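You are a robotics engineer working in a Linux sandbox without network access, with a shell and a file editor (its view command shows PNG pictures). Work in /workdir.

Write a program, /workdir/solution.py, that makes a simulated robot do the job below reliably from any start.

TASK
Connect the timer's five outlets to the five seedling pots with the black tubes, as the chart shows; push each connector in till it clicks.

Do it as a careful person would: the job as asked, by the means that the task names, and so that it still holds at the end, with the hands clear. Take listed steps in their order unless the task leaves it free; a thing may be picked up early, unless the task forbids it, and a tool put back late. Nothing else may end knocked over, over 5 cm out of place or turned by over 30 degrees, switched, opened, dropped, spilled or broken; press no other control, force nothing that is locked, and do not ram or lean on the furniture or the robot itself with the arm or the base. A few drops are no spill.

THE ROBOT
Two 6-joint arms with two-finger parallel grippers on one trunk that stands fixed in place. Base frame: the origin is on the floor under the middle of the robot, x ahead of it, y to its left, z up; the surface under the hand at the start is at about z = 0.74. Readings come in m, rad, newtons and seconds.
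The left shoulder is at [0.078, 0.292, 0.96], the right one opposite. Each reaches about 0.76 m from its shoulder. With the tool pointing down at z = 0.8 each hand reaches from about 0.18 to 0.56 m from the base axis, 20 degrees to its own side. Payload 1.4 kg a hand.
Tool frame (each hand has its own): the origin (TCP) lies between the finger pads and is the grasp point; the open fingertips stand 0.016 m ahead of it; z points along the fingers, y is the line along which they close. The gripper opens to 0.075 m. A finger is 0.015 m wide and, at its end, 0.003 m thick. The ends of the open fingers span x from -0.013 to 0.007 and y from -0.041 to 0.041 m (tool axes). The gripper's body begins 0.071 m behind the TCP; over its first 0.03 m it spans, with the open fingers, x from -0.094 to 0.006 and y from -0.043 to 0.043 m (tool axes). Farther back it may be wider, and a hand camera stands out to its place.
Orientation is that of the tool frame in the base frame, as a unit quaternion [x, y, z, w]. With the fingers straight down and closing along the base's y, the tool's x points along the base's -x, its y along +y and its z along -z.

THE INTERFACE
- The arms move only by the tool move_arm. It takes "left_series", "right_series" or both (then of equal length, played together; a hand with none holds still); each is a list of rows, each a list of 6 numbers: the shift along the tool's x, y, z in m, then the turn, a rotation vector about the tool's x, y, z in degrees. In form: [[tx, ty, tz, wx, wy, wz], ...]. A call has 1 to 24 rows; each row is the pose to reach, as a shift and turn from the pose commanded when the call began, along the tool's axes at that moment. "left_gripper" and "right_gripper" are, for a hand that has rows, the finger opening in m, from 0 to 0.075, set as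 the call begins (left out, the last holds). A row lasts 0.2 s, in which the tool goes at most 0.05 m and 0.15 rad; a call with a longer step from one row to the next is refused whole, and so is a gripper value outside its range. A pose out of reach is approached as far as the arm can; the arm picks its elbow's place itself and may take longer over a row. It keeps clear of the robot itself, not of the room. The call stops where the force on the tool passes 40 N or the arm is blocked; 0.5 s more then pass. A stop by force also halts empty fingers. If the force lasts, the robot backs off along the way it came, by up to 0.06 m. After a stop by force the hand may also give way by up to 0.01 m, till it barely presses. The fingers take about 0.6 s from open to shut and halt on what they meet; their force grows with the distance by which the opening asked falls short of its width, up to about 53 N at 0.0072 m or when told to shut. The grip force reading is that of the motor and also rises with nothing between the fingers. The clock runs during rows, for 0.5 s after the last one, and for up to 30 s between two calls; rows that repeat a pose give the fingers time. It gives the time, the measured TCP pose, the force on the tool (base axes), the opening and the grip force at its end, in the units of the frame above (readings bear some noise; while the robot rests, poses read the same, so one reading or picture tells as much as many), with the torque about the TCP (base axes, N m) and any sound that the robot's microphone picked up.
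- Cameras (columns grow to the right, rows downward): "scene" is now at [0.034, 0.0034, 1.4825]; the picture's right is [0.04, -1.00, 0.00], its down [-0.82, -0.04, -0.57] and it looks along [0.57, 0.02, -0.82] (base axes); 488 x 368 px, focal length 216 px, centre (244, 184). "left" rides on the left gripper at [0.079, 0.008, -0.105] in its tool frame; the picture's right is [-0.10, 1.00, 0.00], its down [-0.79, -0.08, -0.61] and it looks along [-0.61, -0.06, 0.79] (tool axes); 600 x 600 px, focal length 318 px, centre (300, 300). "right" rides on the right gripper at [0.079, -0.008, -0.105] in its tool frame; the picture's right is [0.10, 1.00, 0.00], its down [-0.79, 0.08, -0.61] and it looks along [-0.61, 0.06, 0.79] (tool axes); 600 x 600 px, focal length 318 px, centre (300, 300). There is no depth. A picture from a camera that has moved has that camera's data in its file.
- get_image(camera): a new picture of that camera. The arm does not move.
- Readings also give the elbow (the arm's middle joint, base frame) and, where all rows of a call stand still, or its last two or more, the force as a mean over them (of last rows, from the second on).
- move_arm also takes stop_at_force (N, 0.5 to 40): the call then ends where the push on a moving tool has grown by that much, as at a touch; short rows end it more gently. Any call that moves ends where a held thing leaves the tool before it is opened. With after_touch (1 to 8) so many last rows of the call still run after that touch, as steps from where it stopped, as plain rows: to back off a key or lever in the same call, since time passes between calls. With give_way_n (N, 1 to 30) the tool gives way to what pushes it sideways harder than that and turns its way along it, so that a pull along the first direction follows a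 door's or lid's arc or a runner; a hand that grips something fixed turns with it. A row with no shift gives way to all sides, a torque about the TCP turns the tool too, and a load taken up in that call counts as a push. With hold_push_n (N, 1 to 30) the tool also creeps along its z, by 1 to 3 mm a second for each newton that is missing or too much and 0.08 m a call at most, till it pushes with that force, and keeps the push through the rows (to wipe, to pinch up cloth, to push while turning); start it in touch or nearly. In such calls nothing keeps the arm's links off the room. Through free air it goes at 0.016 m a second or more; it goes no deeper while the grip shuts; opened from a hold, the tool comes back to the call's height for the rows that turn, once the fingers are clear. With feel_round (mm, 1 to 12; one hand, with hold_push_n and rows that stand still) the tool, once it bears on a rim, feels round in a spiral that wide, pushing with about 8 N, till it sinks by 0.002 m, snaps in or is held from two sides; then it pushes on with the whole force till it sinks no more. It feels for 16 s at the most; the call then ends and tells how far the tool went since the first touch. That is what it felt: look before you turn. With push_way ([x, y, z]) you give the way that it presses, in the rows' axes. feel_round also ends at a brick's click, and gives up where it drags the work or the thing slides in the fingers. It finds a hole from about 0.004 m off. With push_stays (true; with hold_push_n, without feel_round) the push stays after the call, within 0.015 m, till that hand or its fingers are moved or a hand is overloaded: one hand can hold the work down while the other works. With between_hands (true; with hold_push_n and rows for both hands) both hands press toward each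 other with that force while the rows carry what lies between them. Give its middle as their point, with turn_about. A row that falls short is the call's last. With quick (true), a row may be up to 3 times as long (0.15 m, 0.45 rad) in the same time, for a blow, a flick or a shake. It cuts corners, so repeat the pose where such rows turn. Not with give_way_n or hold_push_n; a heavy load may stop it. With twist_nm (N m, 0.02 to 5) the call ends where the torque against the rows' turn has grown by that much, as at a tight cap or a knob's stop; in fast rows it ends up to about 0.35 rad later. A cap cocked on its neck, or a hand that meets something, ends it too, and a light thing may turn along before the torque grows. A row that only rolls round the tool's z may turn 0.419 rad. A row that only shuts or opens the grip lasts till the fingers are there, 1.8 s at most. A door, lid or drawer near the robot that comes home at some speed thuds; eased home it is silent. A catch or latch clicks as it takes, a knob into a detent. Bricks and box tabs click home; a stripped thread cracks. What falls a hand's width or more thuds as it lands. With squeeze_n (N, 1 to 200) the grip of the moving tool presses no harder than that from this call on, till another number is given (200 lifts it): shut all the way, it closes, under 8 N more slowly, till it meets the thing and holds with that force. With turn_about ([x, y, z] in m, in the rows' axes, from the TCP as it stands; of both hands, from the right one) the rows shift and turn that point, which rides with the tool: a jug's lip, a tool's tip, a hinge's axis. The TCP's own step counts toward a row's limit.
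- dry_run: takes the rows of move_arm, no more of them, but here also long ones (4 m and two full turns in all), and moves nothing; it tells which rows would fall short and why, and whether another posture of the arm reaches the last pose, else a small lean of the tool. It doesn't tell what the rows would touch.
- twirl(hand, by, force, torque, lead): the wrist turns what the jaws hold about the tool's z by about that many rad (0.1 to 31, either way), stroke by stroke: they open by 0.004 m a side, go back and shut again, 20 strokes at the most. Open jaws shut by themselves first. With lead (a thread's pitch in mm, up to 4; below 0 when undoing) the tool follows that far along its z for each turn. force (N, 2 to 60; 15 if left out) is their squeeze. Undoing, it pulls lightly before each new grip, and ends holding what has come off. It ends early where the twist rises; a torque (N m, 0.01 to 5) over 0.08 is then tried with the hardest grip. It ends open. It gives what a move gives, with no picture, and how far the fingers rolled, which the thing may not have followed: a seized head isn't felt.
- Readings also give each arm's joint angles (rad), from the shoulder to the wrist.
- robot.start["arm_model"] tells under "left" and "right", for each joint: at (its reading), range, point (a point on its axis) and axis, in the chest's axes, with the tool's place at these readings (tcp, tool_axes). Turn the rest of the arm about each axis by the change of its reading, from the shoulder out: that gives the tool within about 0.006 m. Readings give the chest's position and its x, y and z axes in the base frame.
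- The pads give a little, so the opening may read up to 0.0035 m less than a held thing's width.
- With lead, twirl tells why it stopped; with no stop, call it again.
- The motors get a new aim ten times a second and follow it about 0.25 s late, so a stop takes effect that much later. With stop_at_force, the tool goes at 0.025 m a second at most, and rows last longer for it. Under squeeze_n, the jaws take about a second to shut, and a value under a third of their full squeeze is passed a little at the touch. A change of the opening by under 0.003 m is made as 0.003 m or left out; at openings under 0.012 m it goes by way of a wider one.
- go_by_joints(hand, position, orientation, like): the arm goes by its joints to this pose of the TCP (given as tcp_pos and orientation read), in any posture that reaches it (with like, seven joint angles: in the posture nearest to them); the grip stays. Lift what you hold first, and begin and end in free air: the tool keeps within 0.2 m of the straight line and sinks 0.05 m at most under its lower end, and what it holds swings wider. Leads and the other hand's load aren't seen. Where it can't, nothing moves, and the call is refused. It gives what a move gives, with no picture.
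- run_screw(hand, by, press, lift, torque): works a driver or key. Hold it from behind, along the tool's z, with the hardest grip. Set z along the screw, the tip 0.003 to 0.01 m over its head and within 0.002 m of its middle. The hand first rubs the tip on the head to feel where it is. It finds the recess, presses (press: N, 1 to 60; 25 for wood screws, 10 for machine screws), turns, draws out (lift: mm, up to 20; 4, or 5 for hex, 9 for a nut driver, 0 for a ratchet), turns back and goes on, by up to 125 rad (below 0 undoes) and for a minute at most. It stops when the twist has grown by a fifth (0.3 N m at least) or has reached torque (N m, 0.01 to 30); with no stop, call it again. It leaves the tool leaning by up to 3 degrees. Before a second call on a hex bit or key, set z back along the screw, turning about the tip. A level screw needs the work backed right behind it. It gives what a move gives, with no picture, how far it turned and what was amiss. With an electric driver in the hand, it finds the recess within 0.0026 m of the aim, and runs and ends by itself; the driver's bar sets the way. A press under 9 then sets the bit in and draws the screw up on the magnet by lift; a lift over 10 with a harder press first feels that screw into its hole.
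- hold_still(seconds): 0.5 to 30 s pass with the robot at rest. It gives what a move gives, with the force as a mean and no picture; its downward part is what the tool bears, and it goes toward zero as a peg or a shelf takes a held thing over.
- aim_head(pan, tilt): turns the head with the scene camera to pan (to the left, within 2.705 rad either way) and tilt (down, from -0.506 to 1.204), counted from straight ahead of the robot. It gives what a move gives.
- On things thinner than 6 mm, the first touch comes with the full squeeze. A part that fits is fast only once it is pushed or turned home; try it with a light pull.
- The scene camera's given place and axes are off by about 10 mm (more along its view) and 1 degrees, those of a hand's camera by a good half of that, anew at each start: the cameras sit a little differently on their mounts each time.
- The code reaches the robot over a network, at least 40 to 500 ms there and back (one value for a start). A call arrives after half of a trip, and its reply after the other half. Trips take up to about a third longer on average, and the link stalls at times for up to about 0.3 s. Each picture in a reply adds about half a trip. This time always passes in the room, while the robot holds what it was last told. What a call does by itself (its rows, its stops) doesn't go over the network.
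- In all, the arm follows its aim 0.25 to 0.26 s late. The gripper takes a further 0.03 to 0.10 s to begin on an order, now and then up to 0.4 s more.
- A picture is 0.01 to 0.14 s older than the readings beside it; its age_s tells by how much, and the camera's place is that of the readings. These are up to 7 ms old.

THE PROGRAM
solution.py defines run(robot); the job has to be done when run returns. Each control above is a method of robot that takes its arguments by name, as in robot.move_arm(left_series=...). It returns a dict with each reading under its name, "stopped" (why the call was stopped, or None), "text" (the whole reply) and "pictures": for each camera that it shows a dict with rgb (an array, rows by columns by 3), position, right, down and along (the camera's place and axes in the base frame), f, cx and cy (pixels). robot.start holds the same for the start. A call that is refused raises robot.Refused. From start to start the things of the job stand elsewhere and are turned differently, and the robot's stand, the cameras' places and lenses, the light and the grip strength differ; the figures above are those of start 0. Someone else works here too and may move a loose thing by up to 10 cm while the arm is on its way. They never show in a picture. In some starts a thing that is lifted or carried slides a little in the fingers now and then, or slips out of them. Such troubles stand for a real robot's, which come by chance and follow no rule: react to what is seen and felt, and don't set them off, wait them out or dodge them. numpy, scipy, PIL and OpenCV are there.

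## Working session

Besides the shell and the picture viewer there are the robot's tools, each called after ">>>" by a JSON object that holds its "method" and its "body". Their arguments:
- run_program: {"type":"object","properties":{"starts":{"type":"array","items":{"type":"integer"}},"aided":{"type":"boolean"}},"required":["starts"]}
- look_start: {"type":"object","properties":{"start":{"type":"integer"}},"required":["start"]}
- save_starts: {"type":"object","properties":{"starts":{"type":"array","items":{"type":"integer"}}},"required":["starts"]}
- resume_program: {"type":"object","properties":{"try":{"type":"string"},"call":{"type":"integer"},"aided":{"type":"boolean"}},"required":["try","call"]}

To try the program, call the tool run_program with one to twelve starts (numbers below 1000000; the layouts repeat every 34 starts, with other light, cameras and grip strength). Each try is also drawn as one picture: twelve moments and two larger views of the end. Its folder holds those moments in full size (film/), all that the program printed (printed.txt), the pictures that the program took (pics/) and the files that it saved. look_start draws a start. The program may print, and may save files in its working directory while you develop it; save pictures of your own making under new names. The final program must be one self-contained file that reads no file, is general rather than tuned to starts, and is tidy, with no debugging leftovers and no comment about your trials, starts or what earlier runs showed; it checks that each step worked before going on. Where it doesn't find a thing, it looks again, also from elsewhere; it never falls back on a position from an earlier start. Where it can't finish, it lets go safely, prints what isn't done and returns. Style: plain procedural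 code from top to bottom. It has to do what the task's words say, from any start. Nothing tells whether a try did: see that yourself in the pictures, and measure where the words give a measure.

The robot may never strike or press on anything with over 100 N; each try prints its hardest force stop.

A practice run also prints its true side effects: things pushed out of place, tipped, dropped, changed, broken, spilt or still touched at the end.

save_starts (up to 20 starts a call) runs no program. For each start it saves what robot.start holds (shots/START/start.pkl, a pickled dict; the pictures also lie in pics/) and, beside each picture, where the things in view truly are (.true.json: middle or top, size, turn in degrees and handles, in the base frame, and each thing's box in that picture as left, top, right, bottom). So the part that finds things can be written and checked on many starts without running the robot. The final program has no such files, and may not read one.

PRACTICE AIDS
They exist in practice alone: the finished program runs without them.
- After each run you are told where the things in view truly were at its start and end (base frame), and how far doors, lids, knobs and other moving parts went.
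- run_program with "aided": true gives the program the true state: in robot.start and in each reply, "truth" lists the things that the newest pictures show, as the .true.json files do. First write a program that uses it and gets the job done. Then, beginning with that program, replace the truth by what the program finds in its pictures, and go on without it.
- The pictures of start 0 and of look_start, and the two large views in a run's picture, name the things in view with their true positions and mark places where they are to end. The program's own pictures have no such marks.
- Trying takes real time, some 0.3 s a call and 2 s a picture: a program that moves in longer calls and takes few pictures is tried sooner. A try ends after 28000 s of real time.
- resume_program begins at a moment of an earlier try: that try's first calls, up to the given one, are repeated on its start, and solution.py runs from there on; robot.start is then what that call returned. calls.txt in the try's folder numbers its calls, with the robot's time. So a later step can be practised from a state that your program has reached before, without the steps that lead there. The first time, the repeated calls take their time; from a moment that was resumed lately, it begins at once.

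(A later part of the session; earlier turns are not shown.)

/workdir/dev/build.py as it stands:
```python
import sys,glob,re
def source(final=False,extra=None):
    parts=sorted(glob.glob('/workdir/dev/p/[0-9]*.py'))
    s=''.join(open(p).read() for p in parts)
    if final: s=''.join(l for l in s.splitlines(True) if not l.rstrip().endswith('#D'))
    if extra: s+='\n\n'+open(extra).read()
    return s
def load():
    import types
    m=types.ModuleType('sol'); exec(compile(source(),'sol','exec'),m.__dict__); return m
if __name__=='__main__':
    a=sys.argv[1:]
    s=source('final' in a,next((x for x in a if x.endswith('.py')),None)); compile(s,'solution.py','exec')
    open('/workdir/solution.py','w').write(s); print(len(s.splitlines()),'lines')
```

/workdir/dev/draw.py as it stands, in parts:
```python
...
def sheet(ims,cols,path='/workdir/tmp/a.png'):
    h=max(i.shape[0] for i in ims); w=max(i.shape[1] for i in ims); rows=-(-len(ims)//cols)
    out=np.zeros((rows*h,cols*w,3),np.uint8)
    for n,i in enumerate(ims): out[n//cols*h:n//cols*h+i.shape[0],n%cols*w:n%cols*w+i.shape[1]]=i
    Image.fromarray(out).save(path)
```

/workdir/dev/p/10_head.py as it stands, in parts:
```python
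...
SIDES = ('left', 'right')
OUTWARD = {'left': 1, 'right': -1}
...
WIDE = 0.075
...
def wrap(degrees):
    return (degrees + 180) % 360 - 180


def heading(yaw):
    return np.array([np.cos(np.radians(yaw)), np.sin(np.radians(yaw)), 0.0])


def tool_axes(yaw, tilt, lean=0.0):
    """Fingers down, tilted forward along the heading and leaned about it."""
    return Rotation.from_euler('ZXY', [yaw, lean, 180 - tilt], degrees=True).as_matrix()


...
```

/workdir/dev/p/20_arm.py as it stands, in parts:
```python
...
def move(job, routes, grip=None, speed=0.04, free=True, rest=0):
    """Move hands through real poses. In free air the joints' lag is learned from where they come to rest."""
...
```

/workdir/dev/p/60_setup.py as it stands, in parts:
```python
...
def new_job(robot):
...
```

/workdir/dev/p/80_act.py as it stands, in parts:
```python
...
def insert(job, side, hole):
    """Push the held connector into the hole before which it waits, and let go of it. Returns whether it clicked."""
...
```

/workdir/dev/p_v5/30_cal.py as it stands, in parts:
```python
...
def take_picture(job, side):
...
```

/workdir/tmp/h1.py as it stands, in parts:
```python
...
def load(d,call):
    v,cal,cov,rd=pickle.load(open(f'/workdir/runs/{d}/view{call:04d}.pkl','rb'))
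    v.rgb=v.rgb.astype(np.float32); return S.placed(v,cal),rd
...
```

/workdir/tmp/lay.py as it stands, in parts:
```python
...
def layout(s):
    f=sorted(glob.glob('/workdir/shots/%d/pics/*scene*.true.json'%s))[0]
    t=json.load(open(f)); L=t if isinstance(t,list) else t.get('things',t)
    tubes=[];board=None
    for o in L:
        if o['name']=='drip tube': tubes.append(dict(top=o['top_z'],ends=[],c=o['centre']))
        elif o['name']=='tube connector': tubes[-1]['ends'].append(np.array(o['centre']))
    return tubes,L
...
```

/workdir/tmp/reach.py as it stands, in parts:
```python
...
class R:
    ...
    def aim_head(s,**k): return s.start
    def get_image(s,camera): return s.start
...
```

View /workdir/tmp/a.png

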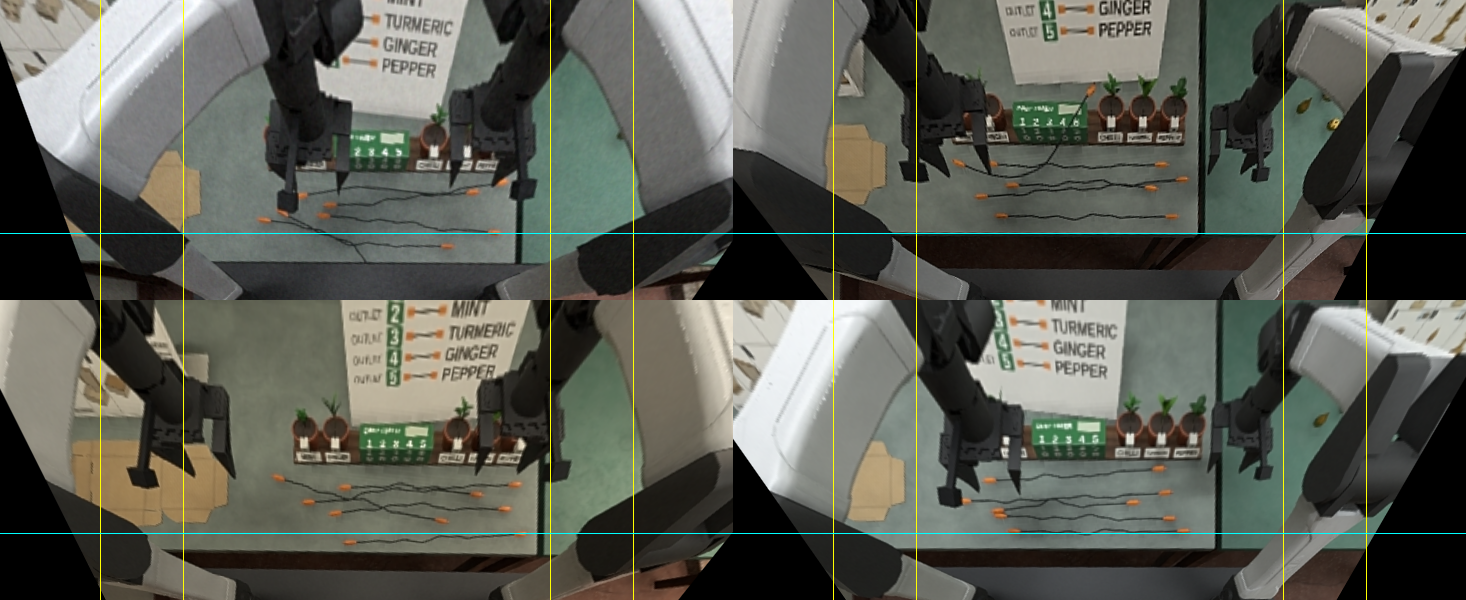

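```bash
cd /workdir; grep -E 'call 39 ' runs/025_start33/log.txt | cut -c1-250; sed -n '37,41p' runs/025_start33/calls.txt; sh_() { awk "/^INSERT $2 $3 /{n++} n==$4" runs/$1/log.txt | awk '/^SURVEY|^PICK/{exit}1' | grep -vE 'moved|absorbed|seated' | sed 's/  */ /g; s/stroke/s/; s/drag/d/; s/side //' | cut -c1-130 | head -$5; }; sh_ 025_start7 right 0 1 46; echo; sh_ 025_start19 right 0 1 12; cat > tmp/x_look.py <<'E'
def run(robot):
    job = new_job(robot)
    move(job, {side: [(np.array([0.3, 0.14 * OUTWARD[side], 1.0]), tool_axes(0, 10))] for side in SIDES}, WIDE)
    for pan in (1.0, -1.0):
        robot.aim_head(pan=pan, tilt=0.8); robot.get_image(camera='scene')
    for side in SIDES:
        move(job, {side: [(np.array([0.3, 0.5 * OUTWARD[side], 1.05]), tool_axes(90 * OUTWARD[side], 5))]}, WIDE); take_picture(job, side)
E
python3 dev/build.py tmp/x_look.py
```

```text
   call 39 t 64.2 ['stopped in row 24 (left hand): the arm was blocked; the commanded pose is now the measured one']
37 57.9 s move_arm
38 58.0 s get_image
39 64.2 s move_arm
40 65.9 s hold_still
41 71.5 s move_arm
INSERT right 0 t 322.7 call 179
 holes right call 181 [0, 2] of 10 dots
 held ahead -0.1 a-0.2 above 0.2 score 0.67 call 181
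 touch [0.8 3.7 3.8] level -0.2
 s [-0.7 -3.5] d 0.8 0.0 -> [ 0.3 0.2 -5.5]
 s [-0.7 3.1] d 0.2 -0.1 -> [ 0.6 -1.5 2.4]
 s [-0.7 -3.5] d 0.4 -0.0 -> [ 2.4 -1.4 1.8]
 s [-2.3 3.1] d 1.9 0.1 -> [ 3.3 -1.4 3.1]
 s [-3.4 -3.5] d 1.8 -0.0 -> [ 2.4 -1.6 0.6]
 s [-2. 3.1] d 2.6 -0.2 -> [ 2.4 -2. 3.9]
 s [-0. -3.5] d 2.4 -0.2 -> [ 1.2 -1.7 0.2]
 s [1.4 3.1] d 2.6 -0.0 -> [ 1.9 -1.3 4.1]
 s [ 2.8 -3.5] d 2.3 0.3 -> [ 1.6 -1.3 0.3]
 s [2. 3.1] d 2.6 0.8 -> [ 2.7 -1.1 4.1]
 s [ 0.3 -3.5] d 2.3 1.2 -> [ 1.6 -0.6 0.7]
 s [-1.2 3.1] d 2.6 1.2 -> [ 3.6 -0.7 3.9]
 holes right call 200 [0, 2] of 8 dots
 held ahead -0.1 a0.0 above -0.2 score 0.67 call 200
 touch [0.8 1.2 0.5] level -2.7
 s [-0.7 -6. ] d 0.8 0.0 -> [ 0.5 -0.6 -4.4]
 s [-0.7 0.6] d 1.2 -0.0 -> [ 1.2 -1. -0.9]
 s [-0.7 -6. ] d 1.6 0.0 -> [ 0.3 -4.6 -6.5]
 s [-2.3 0.6] d 1.5 0.5 -> [ 1.4 -1.8 2.7]
 s [-3.4 -6. ] d 0.9 0.4 -> [ 1.9 -1.7 0.7]
 s [-2. 0.6] d 2.6 0.2 -> [ 3.8 -1.8 3.1]
 holes right call 213 [0, 2] of 6 dots
 held ahead -0.1 a-0.2 above -0.6 score 0.66 call 213
 touch [1.1 0.5 7. ] level 2.2
 s [-0.7 -1.1] d 0.8 0.0 -> [ 0.9 -1.4 1.2]
 s [-0.7 5.5] d 1.4 0.1 -> [ 2.1 -1.7 7.5]
 s [-0.7 -1.1] d 0.8 0.2 -> [ 3.2 -1.6 5.4]
 s [-2.3 5.5] d 2.6 0.3 -> [ 4. -2. 7.5]
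 push 16 [ 1.5 -0.2 -1.3] 0.0125 True
 holes right call 225 [0, 2] of 7 dots
 held ahead -0.1 a-0.2 above 1.2 score 0.68 call 225
 touch [1.7 1.8 3.9] level -0.5
 s [-0.7 -3.8] d 0.8 0.0 -> [ 1.3 -0.6 -2.7]
 s [-0.7 2.8] d 1.1 -0.0 -> [ 1.8 -0.2 5.2]
 s [-0.7 -3.8] d 0.4 -0.1 -> [ 2.9 -1.8 6.5]
 s [-2.3 2.8] d 2.6 0.1 -> [ 3.3 -2.4 8.2]
 lay down at (-78 179 -1 y84 c0.00)
 holes left call 240 [2, 4, 7] of 10 dots
 holes right call 241 [0, 2, 7, 8] of 12 dots

INSERT right 0 t 296.3 call 159
 holes right call 161 [2, 4] of 7 dots
 held ahead 0.2 a-0.2 above -0.6 score 0.63 call 161
 holes right call 163 [0, 2] of 11 dots
 held ahead 0.2 a-0.6 above -1.0 score 0.67 call 163
 touch [ 3. -0.9 0.6] level -3.4
 s [-0.7 -6.7] d 0.8 0.0 -> [ 3.4 -0.8 0.5]
 s [-0.7 -0.1] d 2.6 0.0 -> [ 3.9 -0.6 2.6]
 holes right call 172 [2, 4] of 11 dots
 held ahead 0.2 a-0.4 above -1.0 score 0.67 call 172
 holes right call 174 [0, 2, 4] of 10 dots
 held ahead 0.2 a-0.6 above -0.8 score 0.65 call 174
1342 lines
```

>>> {"method": "run_program", "body": {"starts": [22], "aided": true}}

```text
start 22: the program ran to its end; ended at 15 s after 9 calls; force stops 0; side effects: none; picture: runs/026_start22/film.png
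truly, at the start (base frame, m): drip tube middle [0.287, -0.185, 0.743]; tube connector middle [0.271, 0.069, 0.746], turned 4.0 degrees; tube connector middle [0.303, -0.438, 0.746], turned -176.0 degrees; drip tube middle [0.397, 0.042, 0.745]; tube connector middle [0.464, 0.287, 0.746], turned -15.0 degrees; tube connector middle [0.339, -0.205, 0.746], turned 169.0 degrees; drip tube middle [0.379, -0.138, 0.743]; tube connector middle [0.357, 0.115, 0.746], turned 10.0 degrees; tube connector middle [0.376, -0.391, 0.746], turned 179.0 degrees; drip tube middle [0.421, -0.055, 0.743]; tube connector middle [0.39, 0.196, 0.746], turned 6.0 degrees; tube connector middle [0.418, -0.307, 0.746], turned 173.0 degrees; drip tube middle [0.443, -0.166, 0.743]; tube connector middle [0.436, 0.088, 0.746], turned 4.0 degrees; tube connector middle [0.449, -0.42, 0.746], turned -179.0 degrees; brown sampler box lid flap middle [0.445, 0.463, 0.741], turned to 0.0 degrees (shut 90.0, open 0.0)
truly, at the end (base frame, m): drip tube middle [0.287, -0.185, 0.743]; tube connector middle [0.271, 0.069, 0.746], turned 4.0 degrees; tube connector middle [0.303, -0.438, 0.746], turned -176.0 degrees; drip tube middle [0.397, 0.042, 0.745]; tube connector middle [0.339, -0.205, 0.746], turned 169.0 degrees; drip tube middle [0.379, -0.138, 0.743]; tube connector middle [0.357, 0.115, 0.746], turned 10.0 degrees; tube connector middle [0.376, -0.391, 0.746], turned 179.0 degrees; drip tube middle [0.421, -0.055, 0.743]; drip tube middle [0.443, -0.166, 0.743]; tube connector middle [0.436, 0.088, 0.746], turned 4.0 degrees; tube connector middle [0.449, -0.42, 0.746], turned -179.0 degrees; brown sampler box right lid wing middle [0.349, 0.561, 0.741], turned to 0.0 degrees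 (shut 90.0, open 0.0); brown sampler box lid flap middle [0.445, 0.463, 0.741], turned to 0.0 degrees (shut 90.0, open 0.0); brown sampler box lid middle [0.445, 0.564, 0.741], turned to 0.0 degrees (shut 90.0, open 0.0); brown sampler box right back ear middle [0.339, 0.671, 0.741], turned to 0.0 degrees (shut 90.0, open 0.0)
truly, parts that move: brown sampler box lid flap turns from 90 (shut) to 0 (open) degrees: 0 at the start, 0 to 0 on the way, 0 at the end; brown sampler box right lid wing turns from 90 (shut) to 0 (open) degrees: 0 at the start, 0 to 0 on the way, 0 at the end; brown sampler box lid turns from 90 (shut) to 0 (open) degrees: 0 at the start, 0 to 0 on the way, 0 at the end; brown sampler box right back ear turns from 90 (shut) to 0 (open) degrees: 0 at the start, 0 to 0 on the way, 0 at the end
```

```bash
cd /workdir; python3 - <<'E'
import sys,glob; sys.path.insert(0,'/workdir/dev')
from draw import *
fs=sorted(glob.glob('/workdir/runs/026_start22/pics/*.png')); print(fs)
ims=[np.array(Image.open(f).convert('RGB')) for f in fs[-4:]]
ims=[i if 'scene' in f else np.ascontiguousarray(cv2.resize(i[::-1,::-1][150:],(488,366))) for i,f in zip(ims,fs[-4:])]
sheet(ims,2)
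E
```

```text
['/workdir/runs/026_start22/pics/000_left.png', '/workdir/runs/026_start22/pics/000_right.png', '/workdir/runs/026_start22/pics/000_scene.png', '/workdir/runs/026_start22/pics/003_scene.png', '/workdir/runs/026_start22/pics/005_scene.png', '/workdir/runs/026_start22/pics/007_left.png', '/workdir/runs/026_start22/pics/010_right.png']
```

View /workdir/tmp/a.png

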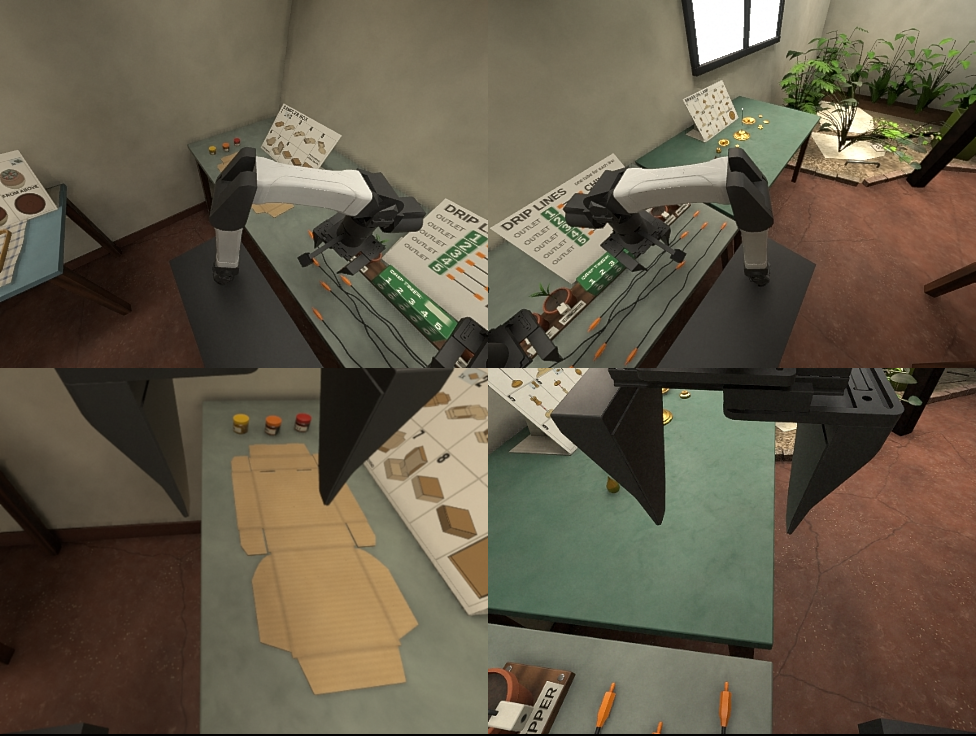

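```bash
cd /workdir; cat > tmp/sk.py <<'E'
import re,glob,sys,numpy as np
def seeks(pat):
    out=[]
    for f in sorted(glob.glob('/workdir/runs/%s/log.txt'%pat)):
        for l in open(f):
            n=[float(x) for x in re.findall(r'-?\d+\.?\d*',l)]
            if l.startswith('INSERT'): who=f.split('/')[-2][1:3]+'_'+f.split('start')[1].split('/')[0]+' '+l.split()[1][0]+l.split()[2]
            if l.startswith('   touch'): out.append(dict(who=who,touch=n[:3],level=n[3],s=[],push=[],ok=False))
            if l.startswith('   stroke'): out[-1]['s'].append(n)
            if l.startswith('   push'): out[-1]['push'].append(n[1]); out[-1]['ok']|='snap' in l
    return out
if __name__=='__main__':
    A=seeks(sys.argv[1]); print(len(A),'seeks',sum(a['ok'] for a in A),'ok')
    for a in A:
        if not a['ok']: print(a['who'],'L%.0f'%a['level'],'%.0f,%.0f,%.0f |'%tuple(a['touch']),' '.join('%.1f,%.0f,%.0f'%tuple(s[4:7])+('*' if s[2]>2.2 else '') for s in a['s']),a['push'] or '')
    ok=[a for a in A if a['ok']]
    for side in 'lr':
        z=np.array([[a['s'][-1][5],(a['s'][-1][6]+a['s'][-2][6])/2+0.3*a['touch'][0],a['s'][-1][4]-a['touch'][0],a['touch'][0]] for a in ok if a['who'].split()[1][0]==side])
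        print(side,len(z),'y,z,dx,touch pct',np.percentile(z,[2,10,50,90,98],axis=0).round(1).T.tolist())
E
python3 tmp/sk.py '02[3-5]*'
```

```text
209 seeks 161 ok
23_12 r2 L-2 -2,1,-4 | -2.3,-0,5 -2.7,-1,4 -1.6,3,18* 
23_12 r2 L-2 -1,1,-2 | -1.7,-2,-14 
23_12 r2 L-4 6,-2,-0 | 6.8,0,8 
23_12 r2 L-3 3,4,-1 | 2.4,-2,-8 6.6,1,8 
23_2 r0 L0 -0,3,1 | -0.5,2,-1 0.1,1,2 -0.7,-5,-4 0.1,-4,2 -0.8,-6,-5 0.1,-3,2 -0.8,-1,-4 0.3,2,3 -0.8,3,-4 0.3,5,2 -0.6,0,-6 0.8,-1,2 
23_5 l1 L1 -4,-1,-2 | -3.3,-1,2 -3.9,1,-2 -3.3,1,3 -4.1,2,-3 -3.2,4,4 -4.1,3,-1 -3.3,2,5 -4.1,0,-2 -3.4,-3,6 -4.0,-5,1 -3.2,-4,6 -4.0,2,-3 
23_5 l1 L-2 -2,1,2 | -1.1,1,2 -0.2,1,4* 
23_5 r2 L-3 2,-0,1 | 4.0,-0,1 5.2,-0,2* 
23_5 r8 L-3 1,-1,-1 | 0.7,0,-4 1.1,-0,-0 0.7,-2,-6 1.4,-1,-0 0.7,-4,-7 1.4,-4,-0 0.8,-1,-6 1.6,-0,-1 0.6,4,-7* 1.6,2,1 0.4,2,-5 1.5,2,-1 
24_10 l3 L1 -4,-2,8 | -5.0,-2,8 -4.0,-2,16* 
24_10 r2 L0 -1,2,-0 | -0.8,2,2 -1.4,-0,-3 -0.9,-0,1 -1.9,-4,-4 -0.7,-5,2 -1.7,-6,-4 -0.9,-2,2 -1.4,1,-3 -0.8,3,3 -1.7,4,-3 -0.8,5,4 -1.2,-0,-4 
24_10 r2 L-2 -1,2,-4 | -1.1,2,-1 -1.5,-1,-5 -1.0,-2,-0 -1.6,-3,-6 -0.8,-3,-0 -1.6,-5,-8 -1.1,-2,-1 -1.8,1,-6 -0.5,4,-1 -1.6,2,-6* -0.6,4,1 -1.6,-1,-8 
24_12 l6 L-2 -1,2,-4 | -0.6,0,-1 -1.2,2,-6 -0.5,1,-0 -1.1,1,-6 -0.2,2,0 -1.3,1,-8 -0.7,2,-0 -1.1,-0,-6 -0.5,-1,0 -1.3,-3,-5 -0.6,-1,0 -1.0,-1,-6 
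24_12 r4 L-5 16,-2,12 |  
24_12 r4 L-7 16,-2,10 |  
24_12 r4 L-5 16,-0,11 |  
24_16 l3 L-0 1,-1,0 | 0.5,-1,-3 1.2,-0,-1 0.3,2,-6 1.2,2,-3 0.3,8,-13* 
25_1 l0 L0 -0,-0,-1 | 0.1,-0,1 0.3,1,-5 0.1,1,-1 -0.5,2,-8* -0.1,1,1 0.4,1,-6 0.3,1,-4 0.2,-0,-6* 
25_1 l3 L1 -2,-5,3 | -2.7,-3,0 -2.2,-1,6 -2.3,1,4 -1.9,1,9* -2.7,4,3 -2.1,4,10* 
25_1 l1 L0 -0,-2,3 | -0.9,-2,0 -0.4,-1,4 -0.7,-0,3 0.1,1,8* -0.9,6,-2 -0.3,6,4 -1.1,6,2 -0.4,-2,10* 
25_19 r0 L-3 3,-1,1 | 3.4,-1,0 3.9,-1,3* 
25_19 r0 L-1 2,0,4 | 2.2,1,2 3.2,1,9* 
25_19 r7 L-0 1,-1,-1 | 0.6,-0,1 0.0,-2,-3 0.7,-2,0 -0.1,-3,-6 0.8,-3,2 -0.2,-3,-5 0.4,-0,-0 -0.3,-1,-6* 0.3,2,2 -0.1,2,-5 0.7,2,0 -0.1,-0,-6* 
25_19 r7 L-3 1,-2,-2 | 0.5,-2,-5 0.3,-1,-2 0.1,-1,-8 1.0,-3,-0 0.3,-4,-7 0.6,-2,-0 -0.1,-1,-6 0.4,1,-2 -0.5,2,-6 1.0,2,0 0.2,1,-7 1.1,2,2 
25_22 r2 L0 -2,-2,-2 | -1.6,-2,-0 -2.0,-2,-4 -1.3,-1,0 -2.2,-3,-5* -0.9,-3,-0 -2.2,-3,-7* -1.3,0,-0 -2.3,-0,-6* -1.9,3,-1 -2.0,2,-6* -0.8,3,-3 -2.1,-1,-10* 
25_22 r2 L-2 -2,-2,-4 | -1.4,-2,-2 -2.2,-3,-6 -1.3,-1,-2 -2.7,-2,-7* -1.4,-0,1 -2.3,-4,-7 -1.3,-3,-2 -3.6,-0,-8* -1.5,4,1 -2.1,4,-3 -0.9,4,1* -1.9,-3,-7* 
25_27 l2 L-2 -0,4,-3 | -0.3,2,-3 -1.0,3,-5 -0.2,2,0 -0.4,1,-9 0.2,1,-2 -0.5,2,-8 -0.3,1,-3 -1.1,0,-8 0.3,-1,-2 -1.2,-2,-10 0.0,-3,-2 -0.5,-2,-6 
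25_27 l3 L2 -7,-0,5 | -6.9,-1,6 -6.0,-1,8* 
25_27 l6 L-2 -1,1,-5 | -1.0,1,-3 -1.6,-0,-7 -0.9,2,-2 0.6,2,-9* 1.0,3,-7 3.3,4,-9* 
25_27 l1 L0 -1,2,-3 | -0.2,1,-1 -1.4,1,-4 -0.3,2,0 -1.1,4,-8* -0.3,3,-0 -1.0,3,-6 -0.9,0,-1 -1.9,-1,-9* -0.9,-3,-0 -1.1,-2,-5 -0.4,-2,2 -1.0,-1,-5 
25_27 l1 L-2 -1,-1,-4 | -0.4,-1,-1 -0.6,-0,-5 -0.3,0,0 -0.8,2,-7 -0.3,2,-4 -1.2,7,-10* -1.0,4,-3 -1.8,1,-11* -1.2,-3,-2 -1.1,-3,-7 -0.4,-3,-4 -0.9,-1,-10* 
25_27 l1 L-3 3,0,0 | 3.4,0,0 4.4,0,2* 
25_33 l0 L-1 2,-0,7 | 2.5,1,4 3.2,1,6* 
25_33 l0 L-3 3,0,3 | 3.8,1,3 4.1,1,5* 
25_33 l0 L2 1,-0,8 | 1.4,-0,6 2.6,-0,12* 
25_33 l0 L-0 2,-0,5 | 2.1,1,3 2.8,0,6* 
25_33 l2 L-2 -1,1,-2 | -0.2,1,-0 -0.6,1,-5 -0.0,1,-3 -0.9,3,-9* 0.3,3,-1 -0.9,3,-8 0.2,2,-3 -1.9,-1,-8* -0.5,-3,-1 -0.9,-1,-8* 0.1,-2,-1 -1.0,-2,-8* 
25_7 l3 L-2 -1,2,1 | -0.7,1,1 0.1,1,4* 
25_7 r0 L-0 1,4,4 | 0.3,0,-6 0.6,-2,2 2.4,-1,2 3.3,-1,3 2.4,-2,1 2.4,-2,4* 1.2,-2,0* 1.9,-1,4* 1.6,-1,0* 2.7,-1,4* 1.6,-1,1* 3.6,-1,4* 
25_7 r0 L-3 1,1,0 | 0.5,-1,-4 1.2,-1,-1 0.3,-5,-6 1.4,-2,3 1.9,-2,1 3.8,-2,3* 
25_7 r0 L2 1,0,7 | 0.9,-1,1 2.1,-2,8 3.2,-2,5 4.0,-2,8* [1.5]
25_7 r0 L-0 2,2,4 | 1.3,-1,-3 1.8,-0,5 2.9,-2,6 3.3,-2,8* 
25_7 r0 L-1 2,-1,2 | 2.6,-2,0 4.1,-2,2 2.2,-2,-0 4.5,-1,3* 3.1,-2,-1* 4.2,-2,3* 2.7,-2,-1* 5.0,-1,2* 2.3,-1,-1* 3.7,-2,3* 2.5,-1,-1* 3.7,-1,2* 
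25_7 r0 L-3 3,-2,0 | 3.0,-2,0 4.6,-2,3* 
25_7 r0 L2 2,-2,6 | 2.2,-2,2 2.9,-2,5 3.1,-1,3 3.9,-2,5* [4.3, 4.9, 5.3]
25_7 r0 L-1 2,-1,5 | 3.9,-2,4 5.1,-2,6* 
25_7 r7 L-3 2,-0,-2 | 1.4,-0,-4 2.3,-1,1 1.5,-2,-6 2.5,-2,0 1.6,-4,-6 1.8,-2,-0 1.3,-3,-6 2.2,1,4 2.6,1,1 4.6,1,3* 
25_7 r8 L-3 2,-0,-4 | 2.8,-1,-2 1.9,-0,-8 2.4,-0,-2 2.1,-3,-8 2.8,-2,-5 2.0,-3,-10 2.6,-2,-3 1.9,-0,-8 2.6,-0,-1 1.8,5,-8 3.1,2,-1 2.2,-0,-9 
l 84 y,z,dx,touch pct [[-1.1, 0.0, 0.9, 1.5, 1.8], [-1.9, 0.2, 1.6, 2.6, 3.4], [-0.5, -0.1, 1.6, 2.5, 2.7], [-5.4, -2.9, 0.6, 2.2, 3.1]]
r 77 y,z,dx,touch pct [[-2.2, -1.8, -0.9, -0.1, 1.9], [-2.3, 0.3, 1.3, 2.4, 3.4], [0.0, 0.4, 1.4, 2.6, 2.9], [-2.0, -0.8, 2.0, 3.6, 4.4]]
```

```bash
cd /workdir; python3 - <<'E'
import sys; sys.path.insert(0,'tmp')
from sk import *
A=seeks('02[3-5]*'); ok=[a for a in A if a['ok']]
X=np.array([[a['touch'][0],(a['s'][-1][6]+a['s'][-2][6])/2,a['s'][-1][5]*(1 if a['who'].split()[1][0]=='l' else -1),int(a['who'][-1])>4] for a in ok])
print('fit z',np.polyfit(X[:,0],X[:,1],1), 'resid',np.std(X[:,1]-np.polyval(np.polyfit(X[:,0],X[:,1],1),X[:,0])))
for lo,hi in((-9,-3),(-3,-1),(-1,1),(1,2.5),(2.5,6)):
    m=(X[:,0]>=lo)&(X[:,0]<hi); print(lo,hi,m.sum(),np.percentile(X[m,1],[5,25,50,75,95]).round(1))
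for k in (0,1): print('socket' if k else 'outlet',np.percentile((X[:,1]+0.3*X[:,0])[X[:,3]==k],[5,25,50,75,95]).round(1),np.percentile(X[X[:,3]==k,2],[5,25,50,75,95]).round(1))
# candidate rule on all sequences
def rule(a,k):
    s=a['s']; x=[a['touch'][0]]+[t[4] for t in s]; z=[a['touch'][2]]+[t[6] for t in s]
    return k>=1 and s[k][2]>2.2 and abs(z[k+1]-z[k])<3+1.3*(max(x[k:k+2])-min(x[:k+2])>2.2)
for a in A:
    k=next((k for k in range(len(a['s'])) if rule(a,k)),None)
    if k is not None and k<len(a['s'])-1: print(a['who'],a['ok'],k,len(a['s']),a['s'][k][4:7],a['s'][-1][4:7])
E
```

```text
fit z [-0.2528626   1.28647587] resid 1.16619307571737
-9 -3 8 [1.9 2.9 3.6 4.  4.1]
-3 -1 19 [-0.9  0.6  1.5  2.4  3.5]
-1 1 42 [-2.8  0.6  1.3  1.8  2.7]
1 2.5 61 [0.2 0.5 1.  1.5 2.3]
2.5 6 30 [-0.8  0.1  0.4  0.7  1.9]
outlet [-1.5  0.8  1.4  1.9  2.7] [0.2 0.7 1.  1.3 1.9]
socket [0.3 1.  1.4 2.  3.2] [-1.7  0.3  0.8  1.1  1.6]
23_12 r7 True 4 10 [4.6, -1.9, -1.5] [5.1, -0.9, 1.8]
24_16 r8 True 3 11 [5.1, -1.4, 1.7] [3.5, 1.7, -1.3]
25_7 l6 True 5 9 [4.7, 1.5, 2.5] [2.3, 0.0, -0.5]
25_7 r0 False 9 12 [2.7, -1.1, 4.1] [3.6, -0.7, 3.9]
25_7 r0 False 3 12 [4.5, -1.2, 2.8] [3.7, -1.4, 2.5]
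25_7 r8 True 3 5 [5.0, -0.7, 1.9] [3.5, -1.8, -1.0]
```

```bash
cd /workdir; python3 - <<'E'
import sys,glob,re; sys.path.insert(0,'/workdir/dev')
from draw import *
rows={}
for f in sorted(glob.glob('/workdir/runs/02[3-5]*/log.txt')):
    d=f[:-8]; cur=None
    for l in open(f):
        if l.startswith('INSERT'): key=(d.split('/')[-1][1:3]+'_'+d.split('start')[1],l.split()[1][0]+l.split()[2])
        if l.startswith('   held'): call=int(l.split()[-1])
        if l.startswith('   touch'):
            if key not in rows: rows[key]=[pickle.load(open(d+'/view%04d.pkl'%call,'rb'))[0].q,0,0]
            rows[key][1]+=1
        if l.startswith('   push') and 'snap' in l: rows[key][2]=1
R=sorted(rows.items(),key=lambda r:r[1][0][1:4].sum())
s=np.array([r[0][1:4].sum() for _,r in R]); n=np.array([r[1] for _,r in R]); q4=np.array([r[0][4] for _,r in R]); e=np.array([r[0][2] for _,r in R])
for name,v,edges in (('sum',s,np.arange(2.4,3.3,0.05)),('q4',abs(q4-1.57),np.arange(0,0.8,0.1)),('elbow',e,np.arange(0.6,2.6,0.3))):
    print(name,[('%.2f'%a,int(((v>=a)&(v<b)).sum()),round(float(n[(v>=a)&(v<b)].mean()),1)) for a,b in zip(edges,edges[1:]) if ((v>=a)&(v<b)).any()])
print([(k,r[0].round(2).tolist(),r[1]) for k,r in R if r[1]>2])
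E
```

```text
sum [('2.40', 1, 2.0), ('2.45', 23, 1.3), ('2.50', 39, 1.2), ('2.55', 33, 1.2), ('2.60', 24, 1.8), ('2.65', 16, 1.4), ('2.70', 17, 1.2), ('2.75', 5, 1.2)]
q4 [('0.00', 17, 1.2), ('0.10', 33, 1.2), ('0.20', 34, 1.3), ('0.30', 29, 1.3), ('0.40', 40, 1.4), ('0.50', 5, 2.2)]
elbow [('0.60', 1, 1.0), ('0.90', 6, 1.2), ('1.20', 17, 1.9), ('1.50', 28, 1.2), ('1.80', 46, 1.4), ('2.10', 48, 1.1)]
[(('25_33', 'l0'), [0.3, 0.49, 2.02, -0.06, 1.73, 0.17], 6), (('25_19', 'r7'), [0.5, 0.18, 2.33, 0.03, 1.85, 0.44], 3), (('25_27', 'l1'), [0.46, 0.63, 1.82, 0.1, 1.78, 0.42], 4), (('24_12', 'r4'), [0.92, 0.87, 1.35, 0.36, 2.09, 0.85], 4), (('25_22', 'r2'), [0.68, 0.62, 1.84, 0.15, 1.94, 0.63], 3), (('25_1', 'l0'), [0.55, 0.57, 1.93, 0.13, 1.85, 0.46], 3), (('25_1', 'l1'), [0.62, 0.61, 1.84, 0.18, 1.89, 0.53], 3), (('23_12', 'r2'), [0.99, 1.31, 0.44, 0.89, 2.08, 0.94], 4), (('25_7', 'r0'), [0.92, 0.92, 1.28, 0.44, 2.07, 0.8], 9), (('24_10', 'r2'), [0.77, 0.52, 1.98, 0.15, 1.99, 0.74], 3), (('23_5', 'l1'), [0.82, 0.85, 1.4, 0.44, 2.02, 0.68], 3), (('25_19', 'r0'), [0.96, 0.82, 1.43, 0.46, 2.06, 0.89], 3)]
```

```bash
cd /workdir; cat tmp/lay.py | head -30; ls shots/7 shots/7/pics | head -20
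```

```text
import json,glob,numpy as np
def layout(s):
    f=sorted(glob.glob('/workdir/shots/%d/pics/*scene*.true.json'%s))[0]
    t=json.load(open(f)); L=t if isinstance(t,list) else t.get('things',t)
    tubes=[];board=None
    for o in L:
        if o['name']=='drip tube': tubes.append(dict(top=o['top_z'],ends=[],c=o['centre']))
        elif o['name']=='tube connector': tubes[-1]['ends'].append(np.array(o['centre']))
    return tubes,L
if __name__=='__main__':
  for s in range(34):
    T,L=layout(s); cr=[]
    for i in range(len(T)):
        for j in range(i):
            if len(T[i]['ends'])<2 or len(T[j]['ends'])<2: continue
            def x(t,y):
                a,b=t['ends']; return a[0]+(b[0]-a[0])*(y-a[1])/(b[1]-a[1])
            lo=max(min(e[1] for e in T[k]['ends']) for k in (i,j)); hi=min(max(e[1] for e in T[k]['ends']) for k in (i,j))
            d=[x(T[i],y)-x(T[j],y) for y in (lo,hi)]
            if d[0]*d[1]<0 : cr.append('%d/%d(%d,%d)'%(j,i,d[0]*1000,d[1]*1000))
    print(s,len(T),[int(t['top']*1000-740) for t in T],[int(1000*np.linalg.norm(t['ends'][0]-t['ends'][1])) if len(t['ends'])==2 else -1 for t in T],cr)
shots/7:
pics
start.pkl

shots/7/pics:
000_left.json
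000_left.png
000_left.true.json
000_right.json
000_right.png
000_right.true.json
000_scene.json
000_scene.png
000_scene.true.json
```

```bash
cd /workdir; python3 - <<'E'
import sys; sys.path.insert(0,'tmp'); sys.path.insert(0,'dev')
from lay import *
from draw import *
from scipy.optimize import linear_sum_assignment as lsa
rng=np.random.default_rng(0); D=[]
def conns(s):
    T,L=layout(s); out=[]; k=-1
    for o in L:
        if o['name']=='drip tube': k+=1
        elif o['name']=='tube connector':
            key=[x for x in o if 'turn' in x][0]
            out.append(NS(centre=np.array(o['centre']),yaw=o[key]+90,tube=k))
    return out
def misfit(a,b):
    span=a.centre-b.centre; chord=np.degrees(np.arctan2(span[1],span[0]))
    da,db=S.wrap(a.yaw-chord),S.wrap(b.yaw+180-chord)
    return np.linalg.norm(span),da,db
for s in range(34):
    C=conns(s)
    for a in C:
        for b in C:
            if a.tube==b.tube and a.centre[1]>b.centre[1]: D.append(misfit(a,b))
D=np.array(D); print(np.percentile(np.c_[D,D[:,1]+D[:,2]],[1,5,25,50,75,95,99],axis=0).round(3))
for trial in range(3):
  bad=[]
  for s in range(34):
    C=[c for c in conns(s) if 0.72<c.centre[2]<0.76]
    for c in C: c.centre=c.centre+rng.normal(0,0.003,3)*[1,1,0]; c.yaw+=rng.normal(0,2)
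    A=[c for c in C if S.heading(c.yaw)[1]>0]; B=[c for c in C if S.heading(c.yaw)[1]<=0]
    def cost(a,b):
        l,da,db=misfit(a,b); return np.log1p(((l-0.507)/0.006)**2)+np.log1p((da/7)**2)+np.log1p((db/7)**2)
    r,c=lsa(np.array([[cost(a,b) for b in B] for a in A]))
    w=[(i,j) for i,j in zip(r,c) if A[i].tube!=B[j].tube]
    if w: bad.append((s,len(w),len(C)))
  print(bad)
E
```

```text
Traceback (most recent call last):
  File "<stdin>", line 19, in <module>
  File "<stdin>", line 11, in conns
IndexError: list index out of range
```

```bash
cd /workdir; python3 - <<'E'
import sys; sys.path.insert(0,'tmp')
from lay import *
print([o for o in layout(7)[1] if o['name']=='tube connector'][0])
E
```

```text
{'name': 'tube connector', 'centre': [0.226, 0.082, 0.733], 'size': [0.014, 0.012, 0.042], 'yaw': 29.0, 'tilt': 72, 'foot_top_z': [0.721, 0.745]}
```

```bash
cd /workdir; cat > tmp/pair.py <<'E'
import sys; sys.path.insert(0,'/workdir/tmp'); sys.path.insert(0,'/workdir/dev')
from lay import *
from draw import *
from scipy.optimize import linear_sum_assignment as lsa
rng=np.random.default_rng(0); D=[]
def conns(s):
    T,L=layout(s); out=[]; k=-1
    for o in L:
        if o['name']=='drip tube': k+=1
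        elif o['name']=='tube connector': out.append(NS(centre=np.array(o['centre']),yaw=o['yaw']+90,tube=k))
    return out
def misfit(a,b):
    span=a.centre-b.centre; chord=np.degrees(np.arctan2(span[1],span[0]))
    return np.linalg.norm(span),S.wrap(a.yaw-chord),S.wrap(b.yaw+180-chord)
for s in range(34):
    C=conns(s)
    for a in C:
        for b in C:
            if a.tube==b.tube and a.centre[1]>b.centre[1]: D.append(misfit(a,b))
D=np.array(D); print(np.percentile(np.c_[D,D[:,1]+D[:,2]],[1,5,25,50,75,95,99],axis=0).round(3))
for trial in range(3):
  bad=[]
  for s in range(34):
    C=[c for c in conns(s) if 0.72<c.centre[2]<0.76]
    for c in C: c.centre=c.centre+rng.normal(0,0.003,3)*[1,1,0]; c.yaw+=rng.normal(0,2)
    A=[c for c in C if S.heading(c.yaw)[1]>0]; B=[c for c in C if S.heading(c.yaw)[1]<=0]
    def cost(a,b):
        l,da,db=misfit(a,b); return np.log1p(((l-0.507)/0.006)**2)+np.log1p((da/7)**2)+np.log1p((db/7)**2)
    r,c=lsa(np.array([[cost(a,b) for b in B] for a in A]))
    w=[(i,j) for i,j in zip(r,c) if A[i].tube!=B[j].tube]
    if w: bad.append((s,len(w),len(C)))
  print(bad)
for s in range(34):
    C=conns(s); 
    bx=[o for o in layout(s)[1] if 'timer' in o['name']]
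    print(s,len(C),[round(1000*x) for x in sorted(c.centre[0] for c in C)[:2]],round(1000*max(c.centre[0] for c in C)),end='; ')
E
python3 tmp/pair.py
```

```text
[[   0.454  -36.044 -174.241  -15.55 ]
 [   0.502   -7.123  -10.178   -7.233]
 [   0.506   -0.503   -0.476   -0.953]
 [   0.508    0.05     0.05    -0.035]
 [   0.508    1.817    0.891    0.971]
 [   0.508   11.892    9.406   14.773]
 [   0.509  163.125   23.582   18.05 ]]
[(23, 2, 10)]
[]
[]
0 10 [294, 295] 480; 1 10 [276, 313] 479; 2 10 [221, 240] 432; 3 10 [269, 274] 437; 4 10 [277, 300] 481; 5 10 [282, 282] 456; 6 10 [219, 247] 419; 7 10 [226, 283] 463; 8 10 [272, 279] 473; 9 10 [242, 245] 411; 10 10 [218, 225] 428; 11 10 [282, 290] 471; 12 10 [307, 319] 462; 13 10 [230, 250] 419; 14 10 [222, 233] 432; 15 10 [249, 254] 436; 16 10 [329, 355] 510; 17 10 [299, 354] 496; 18 10 [321, 344] 504; 19 10 [146, 241] 427; 20 10 [242, 257] 421; 21 10 [253, 254] 418; 22 10 [271, 303] 464; 23 10 [327, 346] 464; 24 10 [211, 239] 441; 25 10 [220, 237] 425; 26 10 [305, 312] 474; 27 10 [341, 369] 534; 28 10 [339, 343] 498; 29 10 [293, 307] 471; 30 10 [259, 278] 489; 31 10 [238, 261] 434; 32 10 [273, 279] 471; 33 10 [344, 345] 657; 
```

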